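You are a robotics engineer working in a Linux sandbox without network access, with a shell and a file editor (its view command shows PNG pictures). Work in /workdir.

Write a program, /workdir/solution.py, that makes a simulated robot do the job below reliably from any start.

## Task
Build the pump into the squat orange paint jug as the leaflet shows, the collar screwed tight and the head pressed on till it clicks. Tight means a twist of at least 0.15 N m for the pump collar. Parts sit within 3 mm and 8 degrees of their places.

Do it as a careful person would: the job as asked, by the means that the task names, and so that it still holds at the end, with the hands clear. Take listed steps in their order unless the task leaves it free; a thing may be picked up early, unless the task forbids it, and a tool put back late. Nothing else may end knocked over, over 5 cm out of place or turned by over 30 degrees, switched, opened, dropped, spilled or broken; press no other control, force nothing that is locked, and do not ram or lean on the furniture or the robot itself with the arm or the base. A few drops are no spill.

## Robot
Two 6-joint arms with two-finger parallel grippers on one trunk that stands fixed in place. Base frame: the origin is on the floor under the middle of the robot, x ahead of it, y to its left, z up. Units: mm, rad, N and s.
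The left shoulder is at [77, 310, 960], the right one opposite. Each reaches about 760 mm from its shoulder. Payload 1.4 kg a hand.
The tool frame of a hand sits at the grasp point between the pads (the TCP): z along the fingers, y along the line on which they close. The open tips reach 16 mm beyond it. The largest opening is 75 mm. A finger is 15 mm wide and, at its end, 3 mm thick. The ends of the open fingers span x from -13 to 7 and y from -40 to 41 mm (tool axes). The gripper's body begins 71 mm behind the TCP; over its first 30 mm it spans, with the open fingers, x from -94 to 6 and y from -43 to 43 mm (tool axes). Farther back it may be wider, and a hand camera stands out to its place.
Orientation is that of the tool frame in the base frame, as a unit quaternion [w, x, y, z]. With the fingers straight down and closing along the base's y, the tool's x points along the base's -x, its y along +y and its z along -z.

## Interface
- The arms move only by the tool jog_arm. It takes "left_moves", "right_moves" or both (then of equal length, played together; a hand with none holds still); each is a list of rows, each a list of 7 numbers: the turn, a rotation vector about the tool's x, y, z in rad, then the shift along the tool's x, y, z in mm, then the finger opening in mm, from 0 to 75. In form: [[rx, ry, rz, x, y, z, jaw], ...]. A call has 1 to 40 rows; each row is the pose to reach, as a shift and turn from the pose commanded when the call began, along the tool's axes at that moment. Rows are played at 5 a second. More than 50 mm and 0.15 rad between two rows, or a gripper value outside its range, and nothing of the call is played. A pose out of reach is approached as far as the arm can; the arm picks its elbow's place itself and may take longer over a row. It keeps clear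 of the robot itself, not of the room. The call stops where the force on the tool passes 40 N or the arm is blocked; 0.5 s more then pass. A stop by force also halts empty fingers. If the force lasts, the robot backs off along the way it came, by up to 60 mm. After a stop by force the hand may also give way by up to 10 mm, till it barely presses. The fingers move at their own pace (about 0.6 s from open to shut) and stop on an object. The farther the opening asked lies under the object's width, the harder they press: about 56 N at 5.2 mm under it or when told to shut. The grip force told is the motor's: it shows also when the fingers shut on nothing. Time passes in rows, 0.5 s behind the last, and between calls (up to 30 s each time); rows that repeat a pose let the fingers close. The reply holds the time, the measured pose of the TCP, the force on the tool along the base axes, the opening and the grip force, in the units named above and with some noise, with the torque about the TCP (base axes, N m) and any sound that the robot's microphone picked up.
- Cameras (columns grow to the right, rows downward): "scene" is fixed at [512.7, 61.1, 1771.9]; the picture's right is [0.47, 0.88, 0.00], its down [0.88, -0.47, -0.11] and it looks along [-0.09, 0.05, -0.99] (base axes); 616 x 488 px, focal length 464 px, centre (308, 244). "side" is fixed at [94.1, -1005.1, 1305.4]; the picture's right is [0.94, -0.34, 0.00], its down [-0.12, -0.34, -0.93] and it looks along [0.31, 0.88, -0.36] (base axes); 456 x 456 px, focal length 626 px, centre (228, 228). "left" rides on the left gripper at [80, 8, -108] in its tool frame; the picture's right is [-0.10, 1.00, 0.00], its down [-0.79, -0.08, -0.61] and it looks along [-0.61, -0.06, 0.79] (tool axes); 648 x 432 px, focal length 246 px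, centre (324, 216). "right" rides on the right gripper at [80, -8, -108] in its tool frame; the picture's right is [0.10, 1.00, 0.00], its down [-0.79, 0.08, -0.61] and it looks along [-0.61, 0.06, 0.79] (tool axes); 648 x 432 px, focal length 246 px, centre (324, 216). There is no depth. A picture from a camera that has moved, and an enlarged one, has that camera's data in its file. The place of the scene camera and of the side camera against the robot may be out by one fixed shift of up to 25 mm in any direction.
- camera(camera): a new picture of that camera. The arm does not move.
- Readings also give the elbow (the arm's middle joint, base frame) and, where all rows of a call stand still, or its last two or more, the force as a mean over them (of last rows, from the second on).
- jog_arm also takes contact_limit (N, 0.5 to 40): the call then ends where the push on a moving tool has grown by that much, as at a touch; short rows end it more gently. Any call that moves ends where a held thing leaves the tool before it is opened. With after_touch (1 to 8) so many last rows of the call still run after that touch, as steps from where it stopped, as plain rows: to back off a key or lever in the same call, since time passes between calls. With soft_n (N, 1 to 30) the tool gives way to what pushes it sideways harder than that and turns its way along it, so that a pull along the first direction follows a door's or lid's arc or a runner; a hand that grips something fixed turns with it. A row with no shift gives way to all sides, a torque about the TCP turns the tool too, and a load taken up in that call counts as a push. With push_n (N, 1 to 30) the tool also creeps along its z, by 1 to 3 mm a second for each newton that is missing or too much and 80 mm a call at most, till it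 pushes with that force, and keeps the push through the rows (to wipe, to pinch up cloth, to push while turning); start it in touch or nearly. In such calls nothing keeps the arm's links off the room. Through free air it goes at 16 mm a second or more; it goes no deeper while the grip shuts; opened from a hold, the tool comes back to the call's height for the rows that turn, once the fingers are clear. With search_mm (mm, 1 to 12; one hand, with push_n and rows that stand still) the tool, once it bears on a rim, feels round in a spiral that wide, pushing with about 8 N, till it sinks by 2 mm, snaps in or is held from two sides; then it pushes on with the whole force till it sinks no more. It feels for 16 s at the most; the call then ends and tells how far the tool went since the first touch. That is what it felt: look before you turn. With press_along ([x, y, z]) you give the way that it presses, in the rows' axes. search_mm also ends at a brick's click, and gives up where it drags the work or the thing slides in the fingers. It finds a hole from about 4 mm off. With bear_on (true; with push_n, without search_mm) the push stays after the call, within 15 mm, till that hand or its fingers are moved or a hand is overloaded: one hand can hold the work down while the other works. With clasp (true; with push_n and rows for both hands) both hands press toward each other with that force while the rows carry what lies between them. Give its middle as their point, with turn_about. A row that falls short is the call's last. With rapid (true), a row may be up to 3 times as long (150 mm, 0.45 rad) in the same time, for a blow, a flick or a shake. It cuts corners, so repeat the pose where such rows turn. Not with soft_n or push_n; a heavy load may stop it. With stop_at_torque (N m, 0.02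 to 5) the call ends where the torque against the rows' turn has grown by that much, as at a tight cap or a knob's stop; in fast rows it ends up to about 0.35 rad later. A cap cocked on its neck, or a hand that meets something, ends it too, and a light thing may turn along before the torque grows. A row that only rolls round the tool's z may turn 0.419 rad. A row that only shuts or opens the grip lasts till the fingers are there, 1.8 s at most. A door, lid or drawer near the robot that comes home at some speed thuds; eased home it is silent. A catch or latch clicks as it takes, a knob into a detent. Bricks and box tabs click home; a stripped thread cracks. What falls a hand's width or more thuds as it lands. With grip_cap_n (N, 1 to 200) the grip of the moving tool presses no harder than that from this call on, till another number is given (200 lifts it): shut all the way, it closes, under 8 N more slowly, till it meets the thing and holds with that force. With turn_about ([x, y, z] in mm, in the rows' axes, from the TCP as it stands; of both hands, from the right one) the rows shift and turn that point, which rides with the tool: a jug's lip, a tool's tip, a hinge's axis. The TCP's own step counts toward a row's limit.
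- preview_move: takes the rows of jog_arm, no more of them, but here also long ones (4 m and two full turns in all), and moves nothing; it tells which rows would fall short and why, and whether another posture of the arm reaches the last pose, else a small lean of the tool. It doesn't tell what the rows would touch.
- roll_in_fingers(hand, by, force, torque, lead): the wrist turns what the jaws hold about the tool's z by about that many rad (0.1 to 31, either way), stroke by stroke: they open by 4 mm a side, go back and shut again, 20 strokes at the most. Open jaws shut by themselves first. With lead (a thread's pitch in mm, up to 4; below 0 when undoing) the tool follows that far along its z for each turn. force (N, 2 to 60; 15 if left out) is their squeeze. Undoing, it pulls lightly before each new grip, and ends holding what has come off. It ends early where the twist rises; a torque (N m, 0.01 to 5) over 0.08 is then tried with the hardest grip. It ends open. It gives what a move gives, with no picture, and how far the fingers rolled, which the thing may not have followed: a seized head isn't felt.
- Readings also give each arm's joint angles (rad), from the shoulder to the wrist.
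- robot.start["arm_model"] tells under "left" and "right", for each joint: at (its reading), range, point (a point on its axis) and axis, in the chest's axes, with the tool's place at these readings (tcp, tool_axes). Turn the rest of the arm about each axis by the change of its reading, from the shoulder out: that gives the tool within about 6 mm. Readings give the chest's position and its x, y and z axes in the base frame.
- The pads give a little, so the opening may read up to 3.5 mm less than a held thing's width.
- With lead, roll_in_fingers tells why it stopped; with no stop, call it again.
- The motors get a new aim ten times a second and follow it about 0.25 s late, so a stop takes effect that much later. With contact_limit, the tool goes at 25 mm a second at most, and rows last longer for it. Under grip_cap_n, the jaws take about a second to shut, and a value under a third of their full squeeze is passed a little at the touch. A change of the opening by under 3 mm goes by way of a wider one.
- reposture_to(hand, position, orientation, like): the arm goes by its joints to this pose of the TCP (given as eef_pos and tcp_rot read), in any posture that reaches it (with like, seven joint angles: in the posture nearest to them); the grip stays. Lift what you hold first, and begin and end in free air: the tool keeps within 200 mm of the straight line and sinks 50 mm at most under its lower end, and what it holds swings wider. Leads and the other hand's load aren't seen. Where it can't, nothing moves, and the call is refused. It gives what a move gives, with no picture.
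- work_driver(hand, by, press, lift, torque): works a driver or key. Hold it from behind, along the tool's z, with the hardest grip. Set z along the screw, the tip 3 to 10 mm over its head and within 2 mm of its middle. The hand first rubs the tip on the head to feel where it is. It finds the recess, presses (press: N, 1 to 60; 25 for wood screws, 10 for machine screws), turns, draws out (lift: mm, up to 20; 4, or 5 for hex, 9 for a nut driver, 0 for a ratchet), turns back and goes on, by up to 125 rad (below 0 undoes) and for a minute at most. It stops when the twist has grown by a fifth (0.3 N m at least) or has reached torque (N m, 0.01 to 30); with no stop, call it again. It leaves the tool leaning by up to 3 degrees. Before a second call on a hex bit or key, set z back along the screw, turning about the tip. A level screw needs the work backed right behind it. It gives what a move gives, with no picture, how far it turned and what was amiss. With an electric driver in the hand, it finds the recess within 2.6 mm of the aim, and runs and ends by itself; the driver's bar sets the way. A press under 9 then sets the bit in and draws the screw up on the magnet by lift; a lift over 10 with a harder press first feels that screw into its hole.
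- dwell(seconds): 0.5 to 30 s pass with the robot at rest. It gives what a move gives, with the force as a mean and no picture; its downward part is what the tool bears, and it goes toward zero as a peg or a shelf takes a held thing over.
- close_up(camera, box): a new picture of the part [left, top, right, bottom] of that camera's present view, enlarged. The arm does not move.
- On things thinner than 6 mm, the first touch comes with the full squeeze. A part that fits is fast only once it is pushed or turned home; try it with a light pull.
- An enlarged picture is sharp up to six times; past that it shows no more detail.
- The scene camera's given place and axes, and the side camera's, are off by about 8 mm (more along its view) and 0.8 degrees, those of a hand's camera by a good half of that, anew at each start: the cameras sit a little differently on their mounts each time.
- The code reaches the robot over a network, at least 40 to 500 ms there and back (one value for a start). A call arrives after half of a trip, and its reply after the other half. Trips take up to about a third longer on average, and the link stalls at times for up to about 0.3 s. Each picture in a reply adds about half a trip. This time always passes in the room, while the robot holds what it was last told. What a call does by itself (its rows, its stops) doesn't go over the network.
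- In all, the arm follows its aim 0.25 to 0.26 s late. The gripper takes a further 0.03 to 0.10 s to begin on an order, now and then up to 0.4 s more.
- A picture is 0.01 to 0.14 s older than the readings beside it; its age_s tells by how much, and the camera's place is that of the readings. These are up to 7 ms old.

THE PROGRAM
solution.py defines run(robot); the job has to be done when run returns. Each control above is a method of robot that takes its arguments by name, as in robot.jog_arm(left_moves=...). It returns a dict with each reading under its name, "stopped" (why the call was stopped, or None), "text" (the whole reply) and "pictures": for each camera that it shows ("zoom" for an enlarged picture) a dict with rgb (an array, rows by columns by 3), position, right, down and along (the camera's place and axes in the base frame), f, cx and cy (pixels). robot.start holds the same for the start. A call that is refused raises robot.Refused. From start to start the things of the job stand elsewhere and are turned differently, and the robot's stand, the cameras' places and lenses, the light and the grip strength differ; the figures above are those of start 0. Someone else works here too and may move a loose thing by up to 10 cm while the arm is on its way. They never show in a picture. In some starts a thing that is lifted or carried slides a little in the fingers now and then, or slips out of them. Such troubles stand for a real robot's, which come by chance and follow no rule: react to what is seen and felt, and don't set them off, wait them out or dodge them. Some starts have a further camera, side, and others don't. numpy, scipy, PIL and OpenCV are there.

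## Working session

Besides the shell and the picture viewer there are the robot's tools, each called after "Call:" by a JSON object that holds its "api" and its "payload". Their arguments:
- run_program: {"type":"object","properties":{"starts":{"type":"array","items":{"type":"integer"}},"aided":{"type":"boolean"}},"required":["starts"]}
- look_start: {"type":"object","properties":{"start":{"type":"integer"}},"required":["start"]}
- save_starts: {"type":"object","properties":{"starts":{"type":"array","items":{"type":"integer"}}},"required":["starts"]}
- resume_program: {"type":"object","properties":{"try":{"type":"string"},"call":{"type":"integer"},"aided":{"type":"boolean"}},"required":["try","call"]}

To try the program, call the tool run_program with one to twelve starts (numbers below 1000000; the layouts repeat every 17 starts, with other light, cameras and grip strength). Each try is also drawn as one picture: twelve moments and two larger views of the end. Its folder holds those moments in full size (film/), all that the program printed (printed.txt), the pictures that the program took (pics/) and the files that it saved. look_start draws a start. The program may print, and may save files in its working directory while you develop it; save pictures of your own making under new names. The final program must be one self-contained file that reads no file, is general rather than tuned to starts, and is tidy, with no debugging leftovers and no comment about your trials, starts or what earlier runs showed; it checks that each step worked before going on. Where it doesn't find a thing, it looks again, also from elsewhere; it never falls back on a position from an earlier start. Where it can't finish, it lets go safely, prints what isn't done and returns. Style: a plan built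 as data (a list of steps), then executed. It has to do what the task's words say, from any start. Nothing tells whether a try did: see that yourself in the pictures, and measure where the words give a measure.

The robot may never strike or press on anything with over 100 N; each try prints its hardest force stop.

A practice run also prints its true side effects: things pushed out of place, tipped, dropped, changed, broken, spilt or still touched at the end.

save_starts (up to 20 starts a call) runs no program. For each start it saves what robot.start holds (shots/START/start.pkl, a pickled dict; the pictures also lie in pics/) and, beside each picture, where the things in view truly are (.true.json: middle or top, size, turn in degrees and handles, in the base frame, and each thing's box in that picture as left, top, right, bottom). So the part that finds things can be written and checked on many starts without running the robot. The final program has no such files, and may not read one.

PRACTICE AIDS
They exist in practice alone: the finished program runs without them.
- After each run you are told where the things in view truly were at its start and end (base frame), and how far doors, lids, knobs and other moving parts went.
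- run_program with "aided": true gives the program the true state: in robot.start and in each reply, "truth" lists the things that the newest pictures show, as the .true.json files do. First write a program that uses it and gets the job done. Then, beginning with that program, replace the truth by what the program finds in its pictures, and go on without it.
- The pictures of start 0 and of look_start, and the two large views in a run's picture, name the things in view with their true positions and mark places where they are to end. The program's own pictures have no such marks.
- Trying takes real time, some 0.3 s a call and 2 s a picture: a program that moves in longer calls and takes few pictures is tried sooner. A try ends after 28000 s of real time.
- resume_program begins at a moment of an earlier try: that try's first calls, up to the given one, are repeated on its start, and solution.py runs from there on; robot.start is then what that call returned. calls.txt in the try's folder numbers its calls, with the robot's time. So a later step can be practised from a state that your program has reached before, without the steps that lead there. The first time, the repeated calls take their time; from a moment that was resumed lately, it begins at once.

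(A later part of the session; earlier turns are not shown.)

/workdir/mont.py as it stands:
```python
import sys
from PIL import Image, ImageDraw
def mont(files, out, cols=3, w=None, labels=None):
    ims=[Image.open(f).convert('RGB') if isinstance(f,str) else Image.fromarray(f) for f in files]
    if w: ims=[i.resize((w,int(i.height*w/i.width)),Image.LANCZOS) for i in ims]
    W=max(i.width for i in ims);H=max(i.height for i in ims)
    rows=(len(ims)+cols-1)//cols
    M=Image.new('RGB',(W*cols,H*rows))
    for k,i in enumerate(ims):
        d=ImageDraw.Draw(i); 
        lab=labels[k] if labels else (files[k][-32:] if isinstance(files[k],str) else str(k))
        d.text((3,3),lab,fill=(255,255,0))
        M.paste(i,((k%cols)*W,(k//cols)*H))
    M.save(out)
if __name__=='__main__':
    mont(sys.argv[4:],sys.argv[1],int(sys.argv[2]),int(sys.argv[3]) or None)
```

View /workdir/runs/066_start7000/film.png

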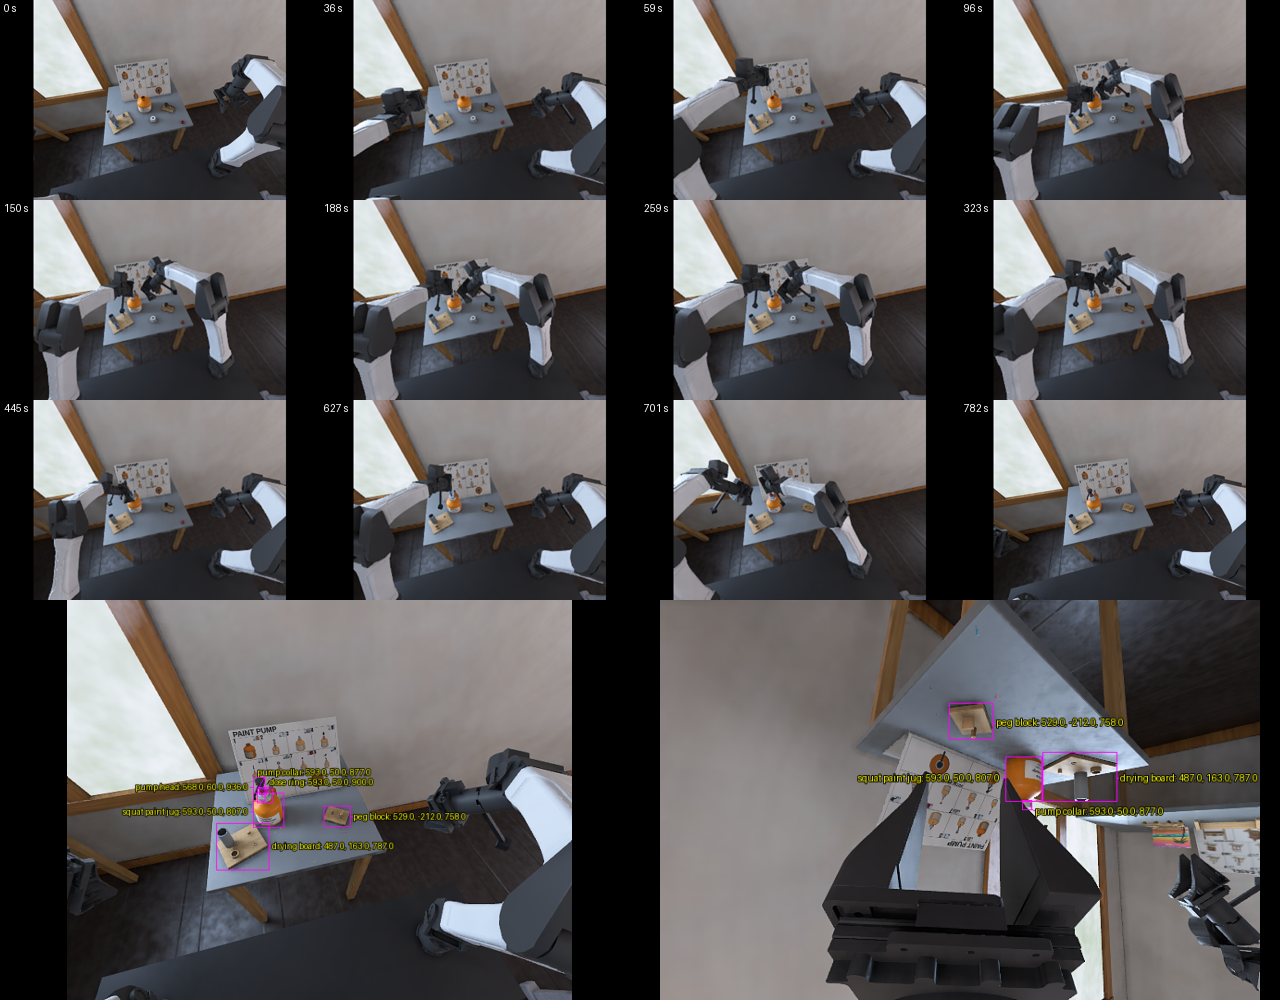

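```bash
cd /workdir; cd runs/066_start7000; head -40 calls.txt | awk '{printf "%s %s %s | ", $1,$2,$4} END {print ""}'; cd pics; ls *.png | tr '\n' ' '; python3 /workdir/mont.py /workdir/v/a.png 5 330 $(ls *.png | sed -n '5p;13,26p')
```

```text
1 4.5 jog_arm | 2 8.7 jog_arm | 3 8.9 camera | 4 9.1 close_up | 5 9.6 close_up | 6 10.1 close_up | 7 10.5 close_up | 8 10.9 close_up | 9 11.3 close_up | 10 11.7 close_up | 11 17.6 jog_arm | 12 17.7 camera | 13 20.4 jog_arm | 14 20.5 close_up | 15 22.9 jog_arm | 16 23.0 close_up | 17 24.7 jog_arm | 18 26.2 jog_arm | 19 27.6 jog_arm | 20 29.1 jog_arm | 21 30.7 jog_arm | 22 35.8 jog_arm | 23 35.9 close_up | 24 40.5 jog_arm | 25 40.7 close_up | 26 41.5 camera | 27 47.2 jog_arm | 28 47.3 camera | 29 53.7 jog_arm | 30 57.7 jog_arm | 31 57.9 close_up | 32 58.8 camera | 33 65.3 jog_arm | 34 65.4 camera | 35 65.8 close_up | 36 68.3 jog_arm | 37 68.4 close_up | 38 68.8 close_up | 39 71.3 jog_arm | 40 74.4 jog_arm | 
000_left.png 000_right.png 000_scene.png 000_side.png 004_scene.png 005_zoom.png 006_zoom.png 007_zoom.png 008_zoom.png 009_zoom.png 010_zoom.png 011_zoom.png 014_left.png 016_zoom.png 019_zoom.png 028_zoom.png 030_zoom.png 031_left.png 035_right.png 039_zoom.png 040_left.png 044_right.png 045_zoom.png 047_zoom.png 048_zoom.png 052_zoom.png 053_zoom.png 059_zoom.png 060_zoom.png 063_zoom.png 064_zoom.png 074_zoom.png 075_zoom.png 079_left.png 082_zoom.png 084_zoom.png 093_zoom.png 095_zoom.png 096_left.png 099_right.png 100_zoom.png 104_zoom.png 105_zoom.png 108_zoom.png 109_zoom.png 111_zoom.png 112_zoom.png 117_zoom.png 118_zoom.png 120_left.png 123_zoom.png 125_zoom.png 130_zoom.png 132_zoom.png 133_left.png 136_right.png 137_zoom.png 139_zoom.png 140_zoom.png 145_zoom.png 146_zoom.png 154_zoom.png 155_zoom.png 159_zoom.png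 160_zoom.png 165_zoom.png 166_zoom.png 169_left.png 171_zoom.png 173_zoom.png 179_zoom.png 183_zoom.png 184_left.png 186_right.png 187_zoom.png 192_zoom.png 193_zoom.png 195_zoom.png 196_zoom.png 203_zoom.png 204_zoom.png 208_left.png 210_zoom.png 213_zoom.png 221_zoom.png 223_zoom.png 224_left.png 227_right.png 228_zoom.png 232_zoom.png 233_zoom.png 236_zoom.png 237_zoom.png 243_zoom.png 244_zoom.png 248_zoom.png 249_zoom.png 257_zoom.png 258_zoom.png 261_zoom.png 262_zoom.png 267_zoom.png 268_zoom.png 272_zoom.png 273_zoom.png 281_zoom.png 282_zoom.png 284_zoom.png 285_zoom.png 287_zoom.png 288_zoom.png 295_zoom.png 296_zoom.png 301_zoom.png 302_zoom.png 306_zoom.png 307_zoom.png 311_left.png 313_zoom.png 315_zoom.png 323_zoom.png 325_zoom.png 331_zoom.png 334_zoom.png 339_zoom.png 341_zoom.png 352_zoom.png 354_zoom.png 360_zoom.png 362_zoom.png 364_left.png 366_zoom.png 373_zoom.png 382_zoom.png 384_zoom.png 386_zoom.png 388_zoom.png 392_zoom.png 395_left.png 397_zoom.png 399_zoom.png 404_zoom.png 407_zoom.png 408_left.png 410_right.png 411_zoom.png 417_zoom.png 418_zoom.png 425_zoom.png 426_zoom.png 430_right.png 432_zoom.png 434_zoom.png 438_zoom.png 440_zoom.png 441_right.png 443_left.png 444_zoom.png 446_zoom.png 447_zoom.png 450_zoom.png 451_zoom.png 454_zoom.png 458_zoom.png 459_zoom.png 462_zoom.png 463_zoom.png 466_left.png 468_zoom.png 473_zoom.png 484_zoom.png 485_zoom.png 488_zoom.png 489_zoom.png 490_zoom.png 
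```

View /workdir/v/a.png

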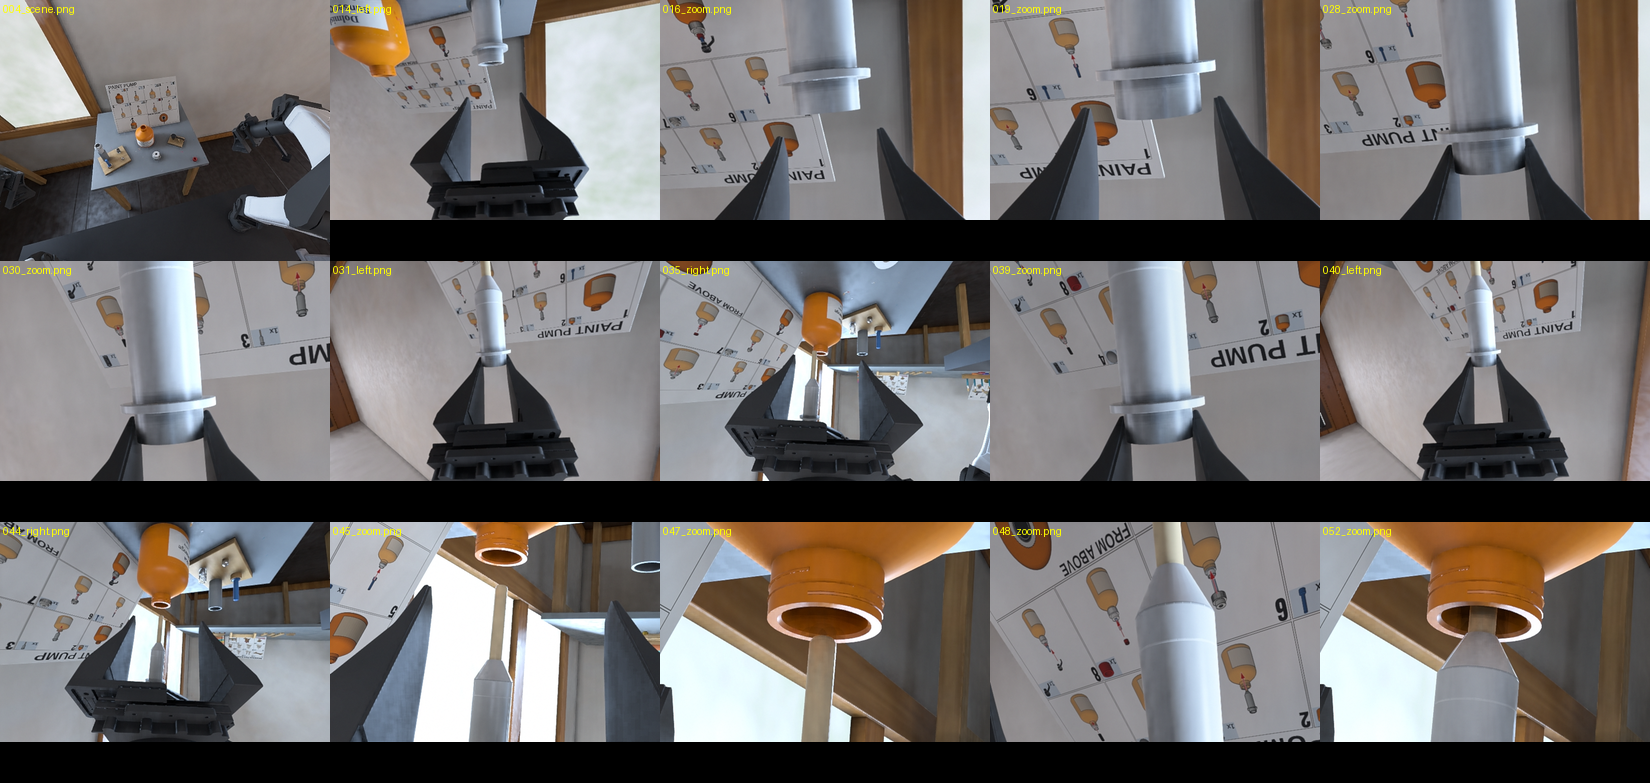

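Call:
{"api": "run_program", "payload": {"starts": [7012,7013,7014,7015,7016,88211,190733,362870,455029,538516,694108,873205]}}

```text
start 7012: the program ran to its end; ended at 685 s after 365 calls; force stops 0; side effects: none; picture: runs/067_start7012/film.png
truly, at the start (base frame, mm): squat paint jug middle [538.0, -79.0, 807.0], turned -73.0 degrees; pump barrel middle [578.0, 125.0, 820.0], turned -114.0 degrees; valve ball middle [497.0, 80.0, 761.0], turned 156.0 degrees; pump spring middle [547.0, 57.0, 769.0], turned 156.0 degrees; pump piston middle [528.0, 148.0, 787.0], turned 156.0 degrees; dose ring middle [389.0, -267.0, 746.0], turned 167.0 degrees; pump collar middle [405.0, -188.0, 756.0], turned -80.0 degrees; pump head middle [521.0, -277.0, 776.0], turned 6.0 degrees; drying board middle [541.0, 104.0, 787.0], turned -114.0 degrees; peg block middle [521.0, -270.0, 758.0], turned -84.0 degrees
truly, at the end (base frame, mm): squat paint jug middle [534.0, -79.0, 807.0], turned -86.0 degrees; pump barrel middle [534.0, -79.0, 820.0], turned -154.0 degrees; valve ball middle [534.0, -79.0, 821.0], turned 145.0 degrees; pump spring middle [534.0, -78.0, 848.0], turned 137.0 degrees; pump piston middle [534.0, -78.0, 900.0], turned 95.0 degrees; dose ring middle [534.0, -79.0, 900.0], turned 146.0 degrees; pump collar middle [534.0, -79.0, 877.0], turned 124.0 degrees; pump head middle [507.0, -80.0, 937.0], turned -87.0 degrees; peg block middle [521.0, -270.0, 758.0], turned -84.0 degrees; drying board middle [539.0, 105.0, 787.0], turned -113.0 degrees
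The pump is built into the jug.

start 7013: the program ran to its end; ended at 792 s after 401 calls; force stops 0; side effects: none; picture: runs/067_start7013/film.png
truly, at the start (base frame, mm): squat paint jug middle [555.0, -52.0, 807.0], turned -105.0 degrees; pump barrel middle [532.0, 157.0, 820.0], turned -111.0 degrees; valve ball middle [454.0, 106.0, 761.0], turned 159.0 degrees; pump spring middle [506.0, 87.0, 769.0], turned 159.0 degrees; pump piston middle [481.0, 176.0, 787.0], turned 159.0 degrees; dose ring middle [440.0, -313.0, 746.0], turned 143.0 degrees; pump collar middle [432.0, -140.0, 756.0], turned -95.0 degrees; pump head middle [580.0, -219.0, 776.0], turned -15.0 degrees
truly, at the end (base frame, mm): squat paint jug middle [554.0, -49.0, 807.0], turned -119.0 degrees; pump barrel middle [554.0, -50.0, 820.0], turned -155.0 degrees; valve ball middle [554.0, -50.0, 821.0], turned 149.0 degrees; pump spring middle [554.0, -49.0, 848.0], turned 127.0 degrees; pump piston middle [553.0, -49.0, 900.0], turned 73.0 degrees; dose ring middle [554.0, -49.0, 900.0], turned 173.0 degrees; pump collar middle [554.0, -49.0, 877.0], turned 72.0 degrees; pump head middle [530.0, -36.0, 936.0], turned -120.0 degrees; drying board middle [496.0, 134.0, 787.0], turned -110.0 degrees; peg block middle [582.0, -212.0, 758.0], turned -105.0 degrees
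The pump is built into the jug.

start 7014: the program ran to its end; ended at 731 s after 398 calls; force stops 0; side effects: none; picture: runs/067_start7014/film.png
truly, at the start (base frame, mm): squat paint jug middle [530.0, -43.0, 807.0], turned -74.0 degrees; pump barrel middle [557.0, 209.0, 820.0], turned -86.0 degrees; valve ball middle [507.0, 131.0, 761.0], turned -176.0 degrees; pump spring middle [562.0, 135.0, 769.0], turned -176.0 degrees; pump piston middle [502.0, 205.0, 787.0], turned -176.0 degrees; dose ring middle [475.0, -275.0, 746.0], turned 158.0 degrees; pump collar middle [410.0, -108.0, 756.0], turned -101.0 degrees; pump head middle [555.0, -235.0, 776.0], turned -17.0 degrees; peg block middle [556.0, -229.0, 758.0], turned -107.0 degrees
truly, at the end (base frame, mm): squat paint jug middle [530.0, -40.0, 807.0], turned -83.0 degrees; pump barrel middle [531.0, -40.0, 820.0], turned -130.0 degrees; valve ball middle [531.0, -40.0, 821.0], turned -165.0 degrees; pump spring middle [531.0, -40.0, 848.0], turned 126.0 degrees; pump piston middle [530.0, -39.0, 900.0], turned 132.0 degrees; dose ring middle [530.0, -40.0, 900.0], turned -173.0 degrees; pump collar middle [530.0, -40.0, 877.0], turned 59.0 degrees; pump head middle [504.0, -42.0, 936.0], turned -84.0 degrees; peg block middle [555.0, -229.0, 758.0], turned -106.0 degrees; drying board middle [533.0, 173.0, 787.0], turned -85.0 degrees
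The pump is built into the jug.

start 7015: the program ran to its end; ended at 656 s after 361 calls; force stops 0; side effects: none; picture: runs/067_start7015/film.png
truly, at the start (base frame, mm): squat paint jug middle [555.0, -72.0, 807.0], turned -98.0 degrees; pump barrel middle [520.0, 140.0, 820.0], turned -73.0 degrees; valve ball middle [489.0, 53.0, 761.0], turned -163.0 degrees; pump spring middle [541.0, 68.0, 769.0], turned -163.0 degrees; pump piston middle [467.0, 124.0, 787.0], turned -163.0 degrees; dose ring middle [393.0, -197.0, 746.0], turned -145.0 degrees; pump collar middle [414.0, -104.0, 756.0], turned -53.0 degrees; pump head middle [519.0, -212.0, 776.0], turned -25.0 degrees; peg block middle [522.0, -206.0, 758.0], turned -115.0 degrees; drying board middle [506.0, 99.0, 787.0], turned -73.0 degrees
truly, at the end (base frame, mm): squat paint jug middle [554.0, -71.0, 807.0], turned -111.0 degrees; pump barrel middle [554.0, -71.0, 820.0], turned -101.0 degrees; valve ball middle [554.0, -71.0, 821.0], turned -99.0 degrees; pump spring middle [554.0, -70.0, 848.0], turned 166.0 degrees; pump piston middle [554.0, -71.0, 900.0], turned 114.0 degrees; dose ring middle [554.0, -71.0, 900.0], turned -106.0 degrees; pump collar middle [554.0, -71.0, 877.0], turned 103.0 degrees; pump head middle [529.0, -61.0, 936.0], turned -112.0 degrees; peg block middle [521.0, -206.0, 758.0], turned -114.0 degrees; drying board middle [506.0, 99.0, 787.0], turned -73.0 degrees
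The pump is built into the jug.

start 7016: the program ran to its end; ended at 670 s after 375 calls; force stops 0; side effects: none; picture: runs/067_start7016/film.png
truly, at the start (base frame, mm): squat paint jug middle [567.0, -79.0, 807.0], turned -56.0 degrees; pump barrel middle [486.0, 187.0, 820.0], turned -85.0 degrees; valve ball middle [438.0, 107.0, 761.0], turned -175.0 degrees; pump spring middle [492.0, 112.0, 769.0], turned -175.0 degrees; pump piston middle [431.0, 182.0, 787.0], turned -175.0 degrees; dose ring middle [487.0, -311.0, 746.0], turned -147.0 degrees; pump collar middle [434.0, -174.0, 756.0], turned -127.0 degrees; pump head middle [573.0, -231.0, 776.0], turned 14.0 degrees; drying board middle [464.0, 150.0, 787.0], turned -85.0 degrees
truly, at the end (base frame, mm): squat paint jug middle [558.0, -74.0, 807.0], turned -81.0 degrees; pump barrel middle [558.0, -75.0, 820.0], turned -132.0 degrees; valve ball middle [558.0, -75.0, 821.0], turned 134.0 degrees; pump spring middle [558.0, -75.0, 848.0], turned 134.0 degrees; pump piston middle [558.0, -74.0, 900.0], turned 99.0 degrees; dose ring middle [558.0, -75.0, 900.0], turned -126.0 degrees; pump collar middle [558.0, -74.0, 877.0], turned 19.0 degrees; pump head middle [532.0, -78.0, 937.0], turned -83.0 degrees; drying board middle [463.0, 150.0, 787.0], turned -85.0 degrees; peg block middle [570.0, -225.0, 758.0], turned -74.0 degrees
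The pump is built into the jug.

start 88211: the program ran to its end; ended at 655 s after 355 calls; force stops 0; side effects: none; picture: runs/067_start88211/film.png
truly, at the start (base frame, mm): squat paint jug middle [549.0, -79.0, 807.0], turned -124.0 degrees; pump barrel middle [576.0, 180.0, 820.0], turned -84.0 degrees; valve ball middle [529.0, 99.0, 761.0], turned -174.0 degrees; pump spring middle [584.0, 105.0, 769.0], turned -174.0 degrees; pump piston middle [522.0, 174.0, 787.0], turned -174.0 degrees; dose ring middle [434.0, -278.0, 746.0], turned 178.0 degrees; pump collar middle [429.0, -157.0, 756.0], turned -100.0 degrees; pump head middle [512.0, -261.0, 776.0], turned 15.0 degrees; peg block middle [510.0, -254.0, 758.0], turned -75.0 degrees; drying board middle [555.0, 142.0, 787.0], turned -84.0 degrees
truly, at the end (base frame, mm): squat paint jug middle [544.0, -79.0, 807.0], turned -137.0 degrees; pump barrel middle [544.0, -79.0, 820.0], turned -126.0 degrees; valve ball middle [544.0, -79.0, 821.0], turned 150.0 degrees; pump spring middle [544.0, -79.0, 848.0], turned 121.0 degrees; pump piston middle [544.0, -79.0, 900.0], turned 77.0 degrees; dose ring middle [544.0, -79.0, 900.0], turned -162.0 degrees; pump collar middle [544.0, -79.0, 877.0], turned 67.0 degrees; pump head middle [526.0, -59.0, 936.0], turned -138.0 degrees; peg block middle [509.0, -254.0, 758.0], turned -74.0 degrees; drying board middle [554.0, 143.0, 787.0], turned -84.0 degrees
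The pump is built into the jug.

start 190733: the program ran to its end; ended at 703 s after 380 calls; force stops 0; side effects: none; picture: runs/067_start190733/film.png
truly, at the start (base frame, mm): squat paint jug middle [530.0, -43.0, 807.0], turned -74.0 degrees; pump barrel middle [557.0, 209.0, 820.0], turned -86.0 degrees; valve ball middle [507.0, 131.0, 761.0], turned -176.0 degrees; pump spring middle [562.0, 135.0, 769.0], turned -176.0 degrees; pump piston middle [502.0, 205.0, 787.0], turned -176.0 degrees; dose ring middle [475.0, -275.0, 746.0], turned 158.0 degrees; pump collar middle [410.0, -108.0, 756.0], turned -101.0 degrees; pump head middle [555.0, -235.0, 776.0], turned -17.0 degrees; drying board middle [534.0, 173.0, 787.0], turned -86.0 degrees
truly, at the end (base frame, mm): squat paint jug middle [527.0, -40.0, 807.0], turned -84.0 degrees; pump barrel middle [528.0, -40.0, 820.0], turned -129.0 degrees; valve ball middle [528.0, -40.0, 821.0], turned 152.0 degrees; pump spring middle [528.0, -39.0, 848.0], turned 125.0 degrees; pump piston middle [527.0, -39.0, 900.0], turned 121.0 degrees; dose ring middle [527.0, -40.0, 900.0], turned -173.0 degrees; pump collar middle [527.0, -40.0, 877.0], turned 59.0 degrees; pump head middle [501.0, -42.0, 937.0], turned -85.0 degrees; peg block middle [556.0, -229.0, 758.0], turned -107.0 degrees; drying board middle [532.0, 173.0, 787.0], turned -85.0 degrees
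The pump is built into the jug.

start 362870: the program ran to its end; ended at 643 s after 348 calls; force stops 0; side effects: none; picture: runs/067_start362870/film.png
truly, at the start (base frame, mm): squat paint jug middle [555.0, -93.0, 807.0], turned -116.0 degrees; pump barrel middle [507.0, 103.0, 820.0], turned -93.0 degrees; valve ball middle [448.0, 32.0, 761.0], turned 177.0 degrees; pump spring middle [503.0, 29.0, 769.0], turned 177.0 degrees; pump piston middle [452.0, 107.0, 787.0], turned 177.0 degrees; dose ring middle [427.0, -298.0, 746.0], turned -175.0 degrees; pump collar middle [437.0, -189.0, 756.0], turned -74.0 degrees; pump head middle [570.0, -241.0, 776.0], turned -18.0 degrees; drying board middle [480.0, 70.0, 787.0], turned -93.0 degrees; peg block middle [572.0, -235.0, 758.0], turned -108.0 degrees
truly, at the end (base frame, mm): squat paint jug middle [553.0, -93.0, 807.0], turned -124.0 degrees; pump barrel middle [553.0, -94.0, 820.0], turned -124.0 degrees; valve ball middle [553.0, -94.0, 821.0], turned 156.0 degrees; pump spring middle [553.0, -94.0, 848.0], turned 149.0 degrees; pump piston middle [553.0, -93.0, 900.0], turned 86.0 degrees; dose ring middle [553.0, -94.0, 900.0], turned -159.0 degrees; pump collar middle [553.0, -93.0, 877.0], turned 88.0 degrees; pump head middle [531.0, -78.0, 937.0], turned -125.0 degrees; peg block middle [571.0, -235.0, 758.0], turned -107.0 degrees; drying board middle [480.0, 70.0, 787.0], turned -93.0 degrees
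The pump is built into the jug.

start 455029: the program ran to its end; ended at 742 s after 381 calls; force stops 0; side effects: none; picture: runs/067_start455029/film.png
truly, at the start (base frame, mm): squat paint jug middle [556.0, -31.0, 807.0], turned -69.0 degrees; pump barrel middle [542.0, 193.0, 820.0], turned -74.0 degrees; valve ball middle [509.0, 106.0, 761.0], turned -164.0 degrees; pump spring middle [562.0, 121.0, 769.0], turned -164.0 degrees; pump piston middle [489.0, 178.0, 787.0], turned -164.0 degrees; dose ring middle [455.0, -281.0, 746.0], turned -176.0 degrees; pump collar middle [476.0, -218.0, 756.0], turned -109.0 degrees; pump head middle [569.0, -271.0, 776.0], turned 5.0 degrees; drying board middle [527.0, 152.0, 787.0], turned -74.0 degrees
truly, at the end (base frame, mm): squat paint jug middle [554.0, -25.0, 807.0], turned -87.0 degrees; pump barrel middle [554.0, -25.0, 820.0], turned -109.0 degrees; valve ball middle [554.0, -25.0, 821.0], turned 164.0 degrees; pump spring middle [555.0, -25.0, 848.0], turned 131.0 degrees; pump piston middle [554.0, -24.0, 900.0], turned 132.0 degrees; dose ring middle [554.0, -25.0, 900.0], turned -145.0 degrees; pump collar middle [554.0, -25.0, 877.0], turned 61.0 degrees; pump head middle [527.0, -25.0, 936.0], turned -89.0 degrees; peg block middle [569.0, -264.0, 758.0], turned -85.0 degrees; drying board middle [527.0, 153.0, 787.0], turned -74.0 degrees
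The pump is built into the jug.

start 538516: the program ran to its end; ended at 801 s after 361 calls; force stops 0; side effects: none; picture: runs/067_start538516/film.png
truly, at the start (base frame, mm): squat paint jug middle [556.0, -31.0, 807.0], turned -69.0 degrees; pump barrel middle [542.0, 193.0, 820.0], turned -74.0 degrees; valve ball middle [509.0, 106.0, 761.0], turned -164.0 degrees; pump spring middle [562.0, 121.0, 769.0], turned -164.0 degrees; pump piston middle [489.0, 178.0, 787.0], turned -164.0 degrees; dose ring middle [455.0, -281.0, 746.0], turned -176.0 degrees; pump collar middle [476.0, -218.0, 756.0], turned -109.0 degrees; pump head middle [569.0, -271.0, 776.0], turned 5.0 degrees; drying board middle [527.0, 152.0, 787.0], turned -74.0 degrees; peg block middle [569.0, -264.0, 758.0], turned -85.0 degrees
truly, at the end (base frame, mm): squat paint jug middle [553.0, -27.0, 807.0], turned -82.0 degrees; pump barrel middle [553.0, -28.0, 820.0], turned -132.0 degrees; valve ball middle [553.0, -28.0, 821.0], turned 168.0 degrees; pump spring middle [553.0, -28.0, 848.0], turned 104.0 degrees; pump piston middle [553.0, -27.0, 900.0], turned 106.0 degrees; dose ring middle [553.0, -27.0, 900.0], turned -148.0 degrees; pump collar middle [553.0, -27.0, 877.0], turned -46.0 degrees; pump head middle [527.0, -30.0, 936.0], turned -83.0 degrees; peg block middle [569.0, -264.0, 758.0], turned -85.0 degrees; drying board middle [526.0, 153.0, 787.0], turned -73.0 degrees
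The pump is built into the jug.

start 694108: the program ran to its end; ended at 710 s after 366 calls; force stops 0; side effects: none; picture: runs/067_start694108/film.png
truly, at the start (base frame, mm): squat paint jug middle [549.0, -79.0, 807.0], turned -124.0 degrees; pump barrel middle [576.0, 180.0, 820.0], turned -84.0 degrees; valve ball middle [529.0, 99.0, 761.0], turned -174.0 degrees; pump spring middle [584.0, 105.0, 769.0], turned -174.0 degrees; pump piston middle [522.0, 174.0, 787.0], turned -174.0 degrees; dose ring middle [434.0, -278.0, 746.0], turned 178.0 degrees; pump collar middle [429.0, -157.0, 756.0], turned -100.0 degrees; pump head middle [512.0, -261.0, 776.0], turned 15.0 degrees; drying board middle [555.0, 142.0, 787.0], turned -84.0 degrees; peg block middle [510.0, -254.0, 758.0], turned -75.0 degrees
truly, at the end (base frame, mm): squat paint jug middle [548.0, -80.0, 807.0], turned -129.0 degrees; pump barrel middle [547.0, -80.0, 820.0], turned -116.0 degrees; valve ball middle [547.0, -80.0, 821.0], turned 158.0 degrees; pump spring middle [548.0, -82.0, 848.0], turned 128.0 degrees; pump piston middle [548.0, -80.0, 900.0], turned 83.0 degrees; dose ring middle [548.0, -80.0, 900.0], turned -150.0 degrees; pump collar middle [548.0, -80.0, 877.0], turned 65.0 degrees; pump head middle [527.0, -62.0, 936.0], turned -131.0 degrees; peg block middle [511.0, -255.0, 758.0], turned -75.0 degrees; drying board middle [554.0, 143.0, 787.0], turned -83.0 degrees
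The pump is built into the jug.

start 873205: the program ran to its end; ended at 700 s after 374 calls; force stops 0; side effects: none; picture: runs/067_start873205/film.png
truly, at the start (base frame, mm): squat paint jug middle [612.0, -81.0, 807.0], turned -88.0 degrees; pump barrel middle [500.0, 181.0, 820.0], turned -96.0 degrees; valve ball middle [437.0, 112.0, 761.0], turned 174.0 degrees; pump spring middle [492.0, 106.0, 769.0], turned 174.0 degrees; pump piston middle [445.0, 187.0, 787.0], turned 174.0 degrees; dose ring middle [508.0, -175.0, 746.0], turned -169.0 degrees; pump collar middle [442.0, -209.0, 756.0], turned -73.0 degrees; pump head middle [530.0, -267.0, 776.0], turned -4.0 degrees; peg block middle [531.0, -261.0, 758.0], turned -94.0 degrees; drying board middle [471.0, 149.0, 787.0], turned -96.0 degrees
truly, at the end (base frame, mm): squat paint jug middle [611.0, -76.0, 807.0], turned -106.0 degrees; pump barrel middle [610.0, -76.0, 820.0], turned -130.0 degrees; valve ball middle [610.0, -76.0, 821.0], turned 102.0 degrees; pump spring middle [611.0, -76.0, 848.0], turned 136.0 degrees; pump piston middle [610.0, -76.0, 900.0], turned 69.0 degrees; dose ring middle [610.0, -76.0, 900.0], turned -169.0 degrees; pump collar middle [611.0, -76.0, 877.0], turned 87.0 degrees; pump head middle [585.0, -68.0, 936.0], turned -107.0 degrees; peg block middle [530.0, -261.0, 758.0], turned -94.0 degrees; drying board middle [471.0, 149.0, 787.0], turned -96.0 degrees
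The pump is built into the jug.
```

```bash
cd /workdir; for r in runs/066_* runs/067_*; do cmp -s solution.py $r/solution.py && echo -n "same " || echo -n "DIFFERENT "; done; echo; cat runs/066_*/printed.txt runs/067_*/printed.txt | sort | uniq -c; python3 -c "import ast;ast.parse(open('solution.py').read());print('parses')"
```

```text
same same same same same same same same same same same same same same same same same same same same same same same same 
     24 The pump is built into the jug.
parses
```

View /workdir/runs/067_start7016/film.png

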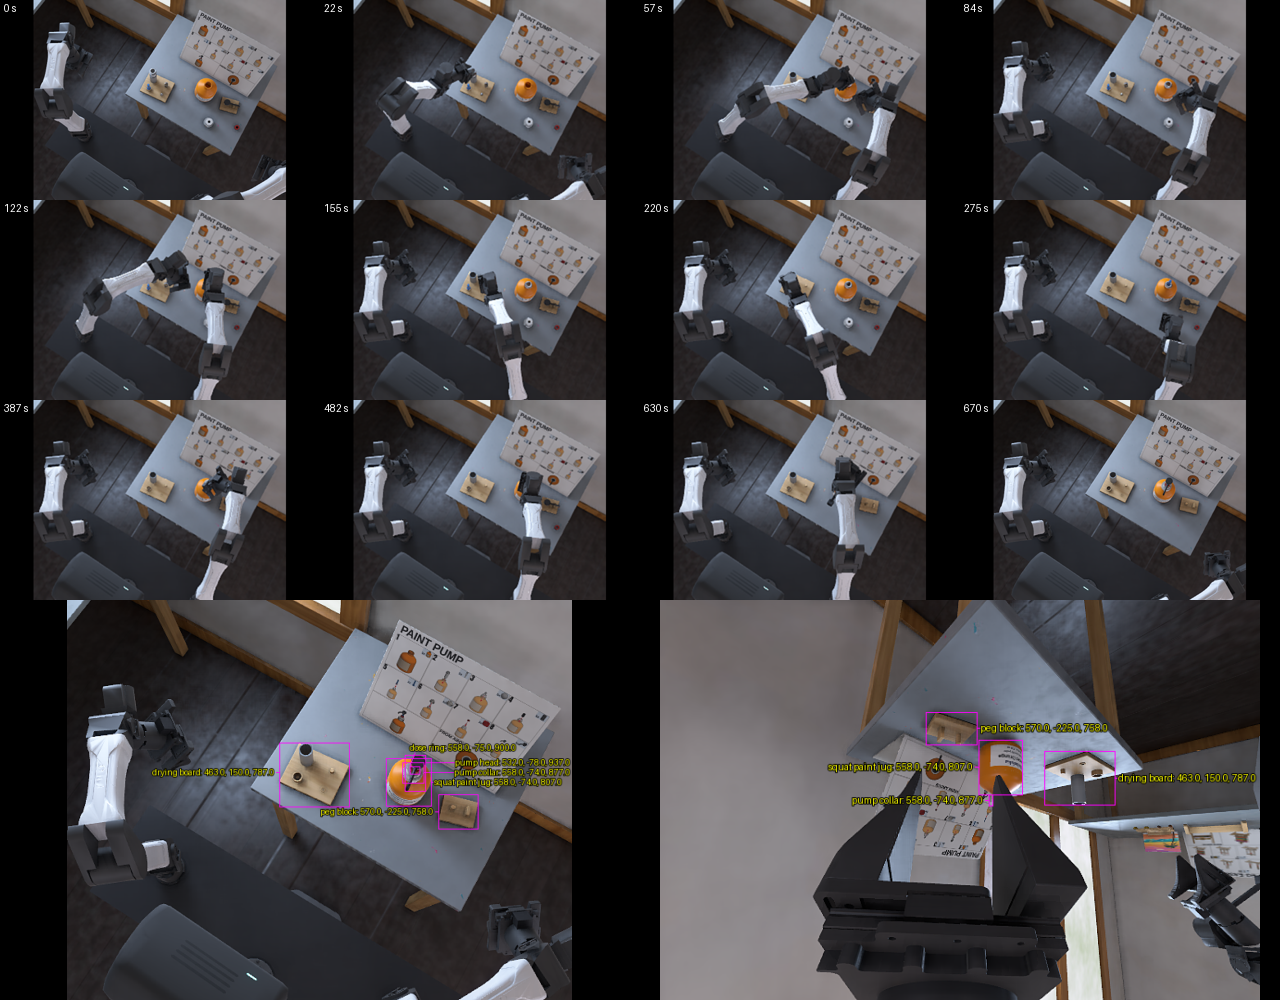

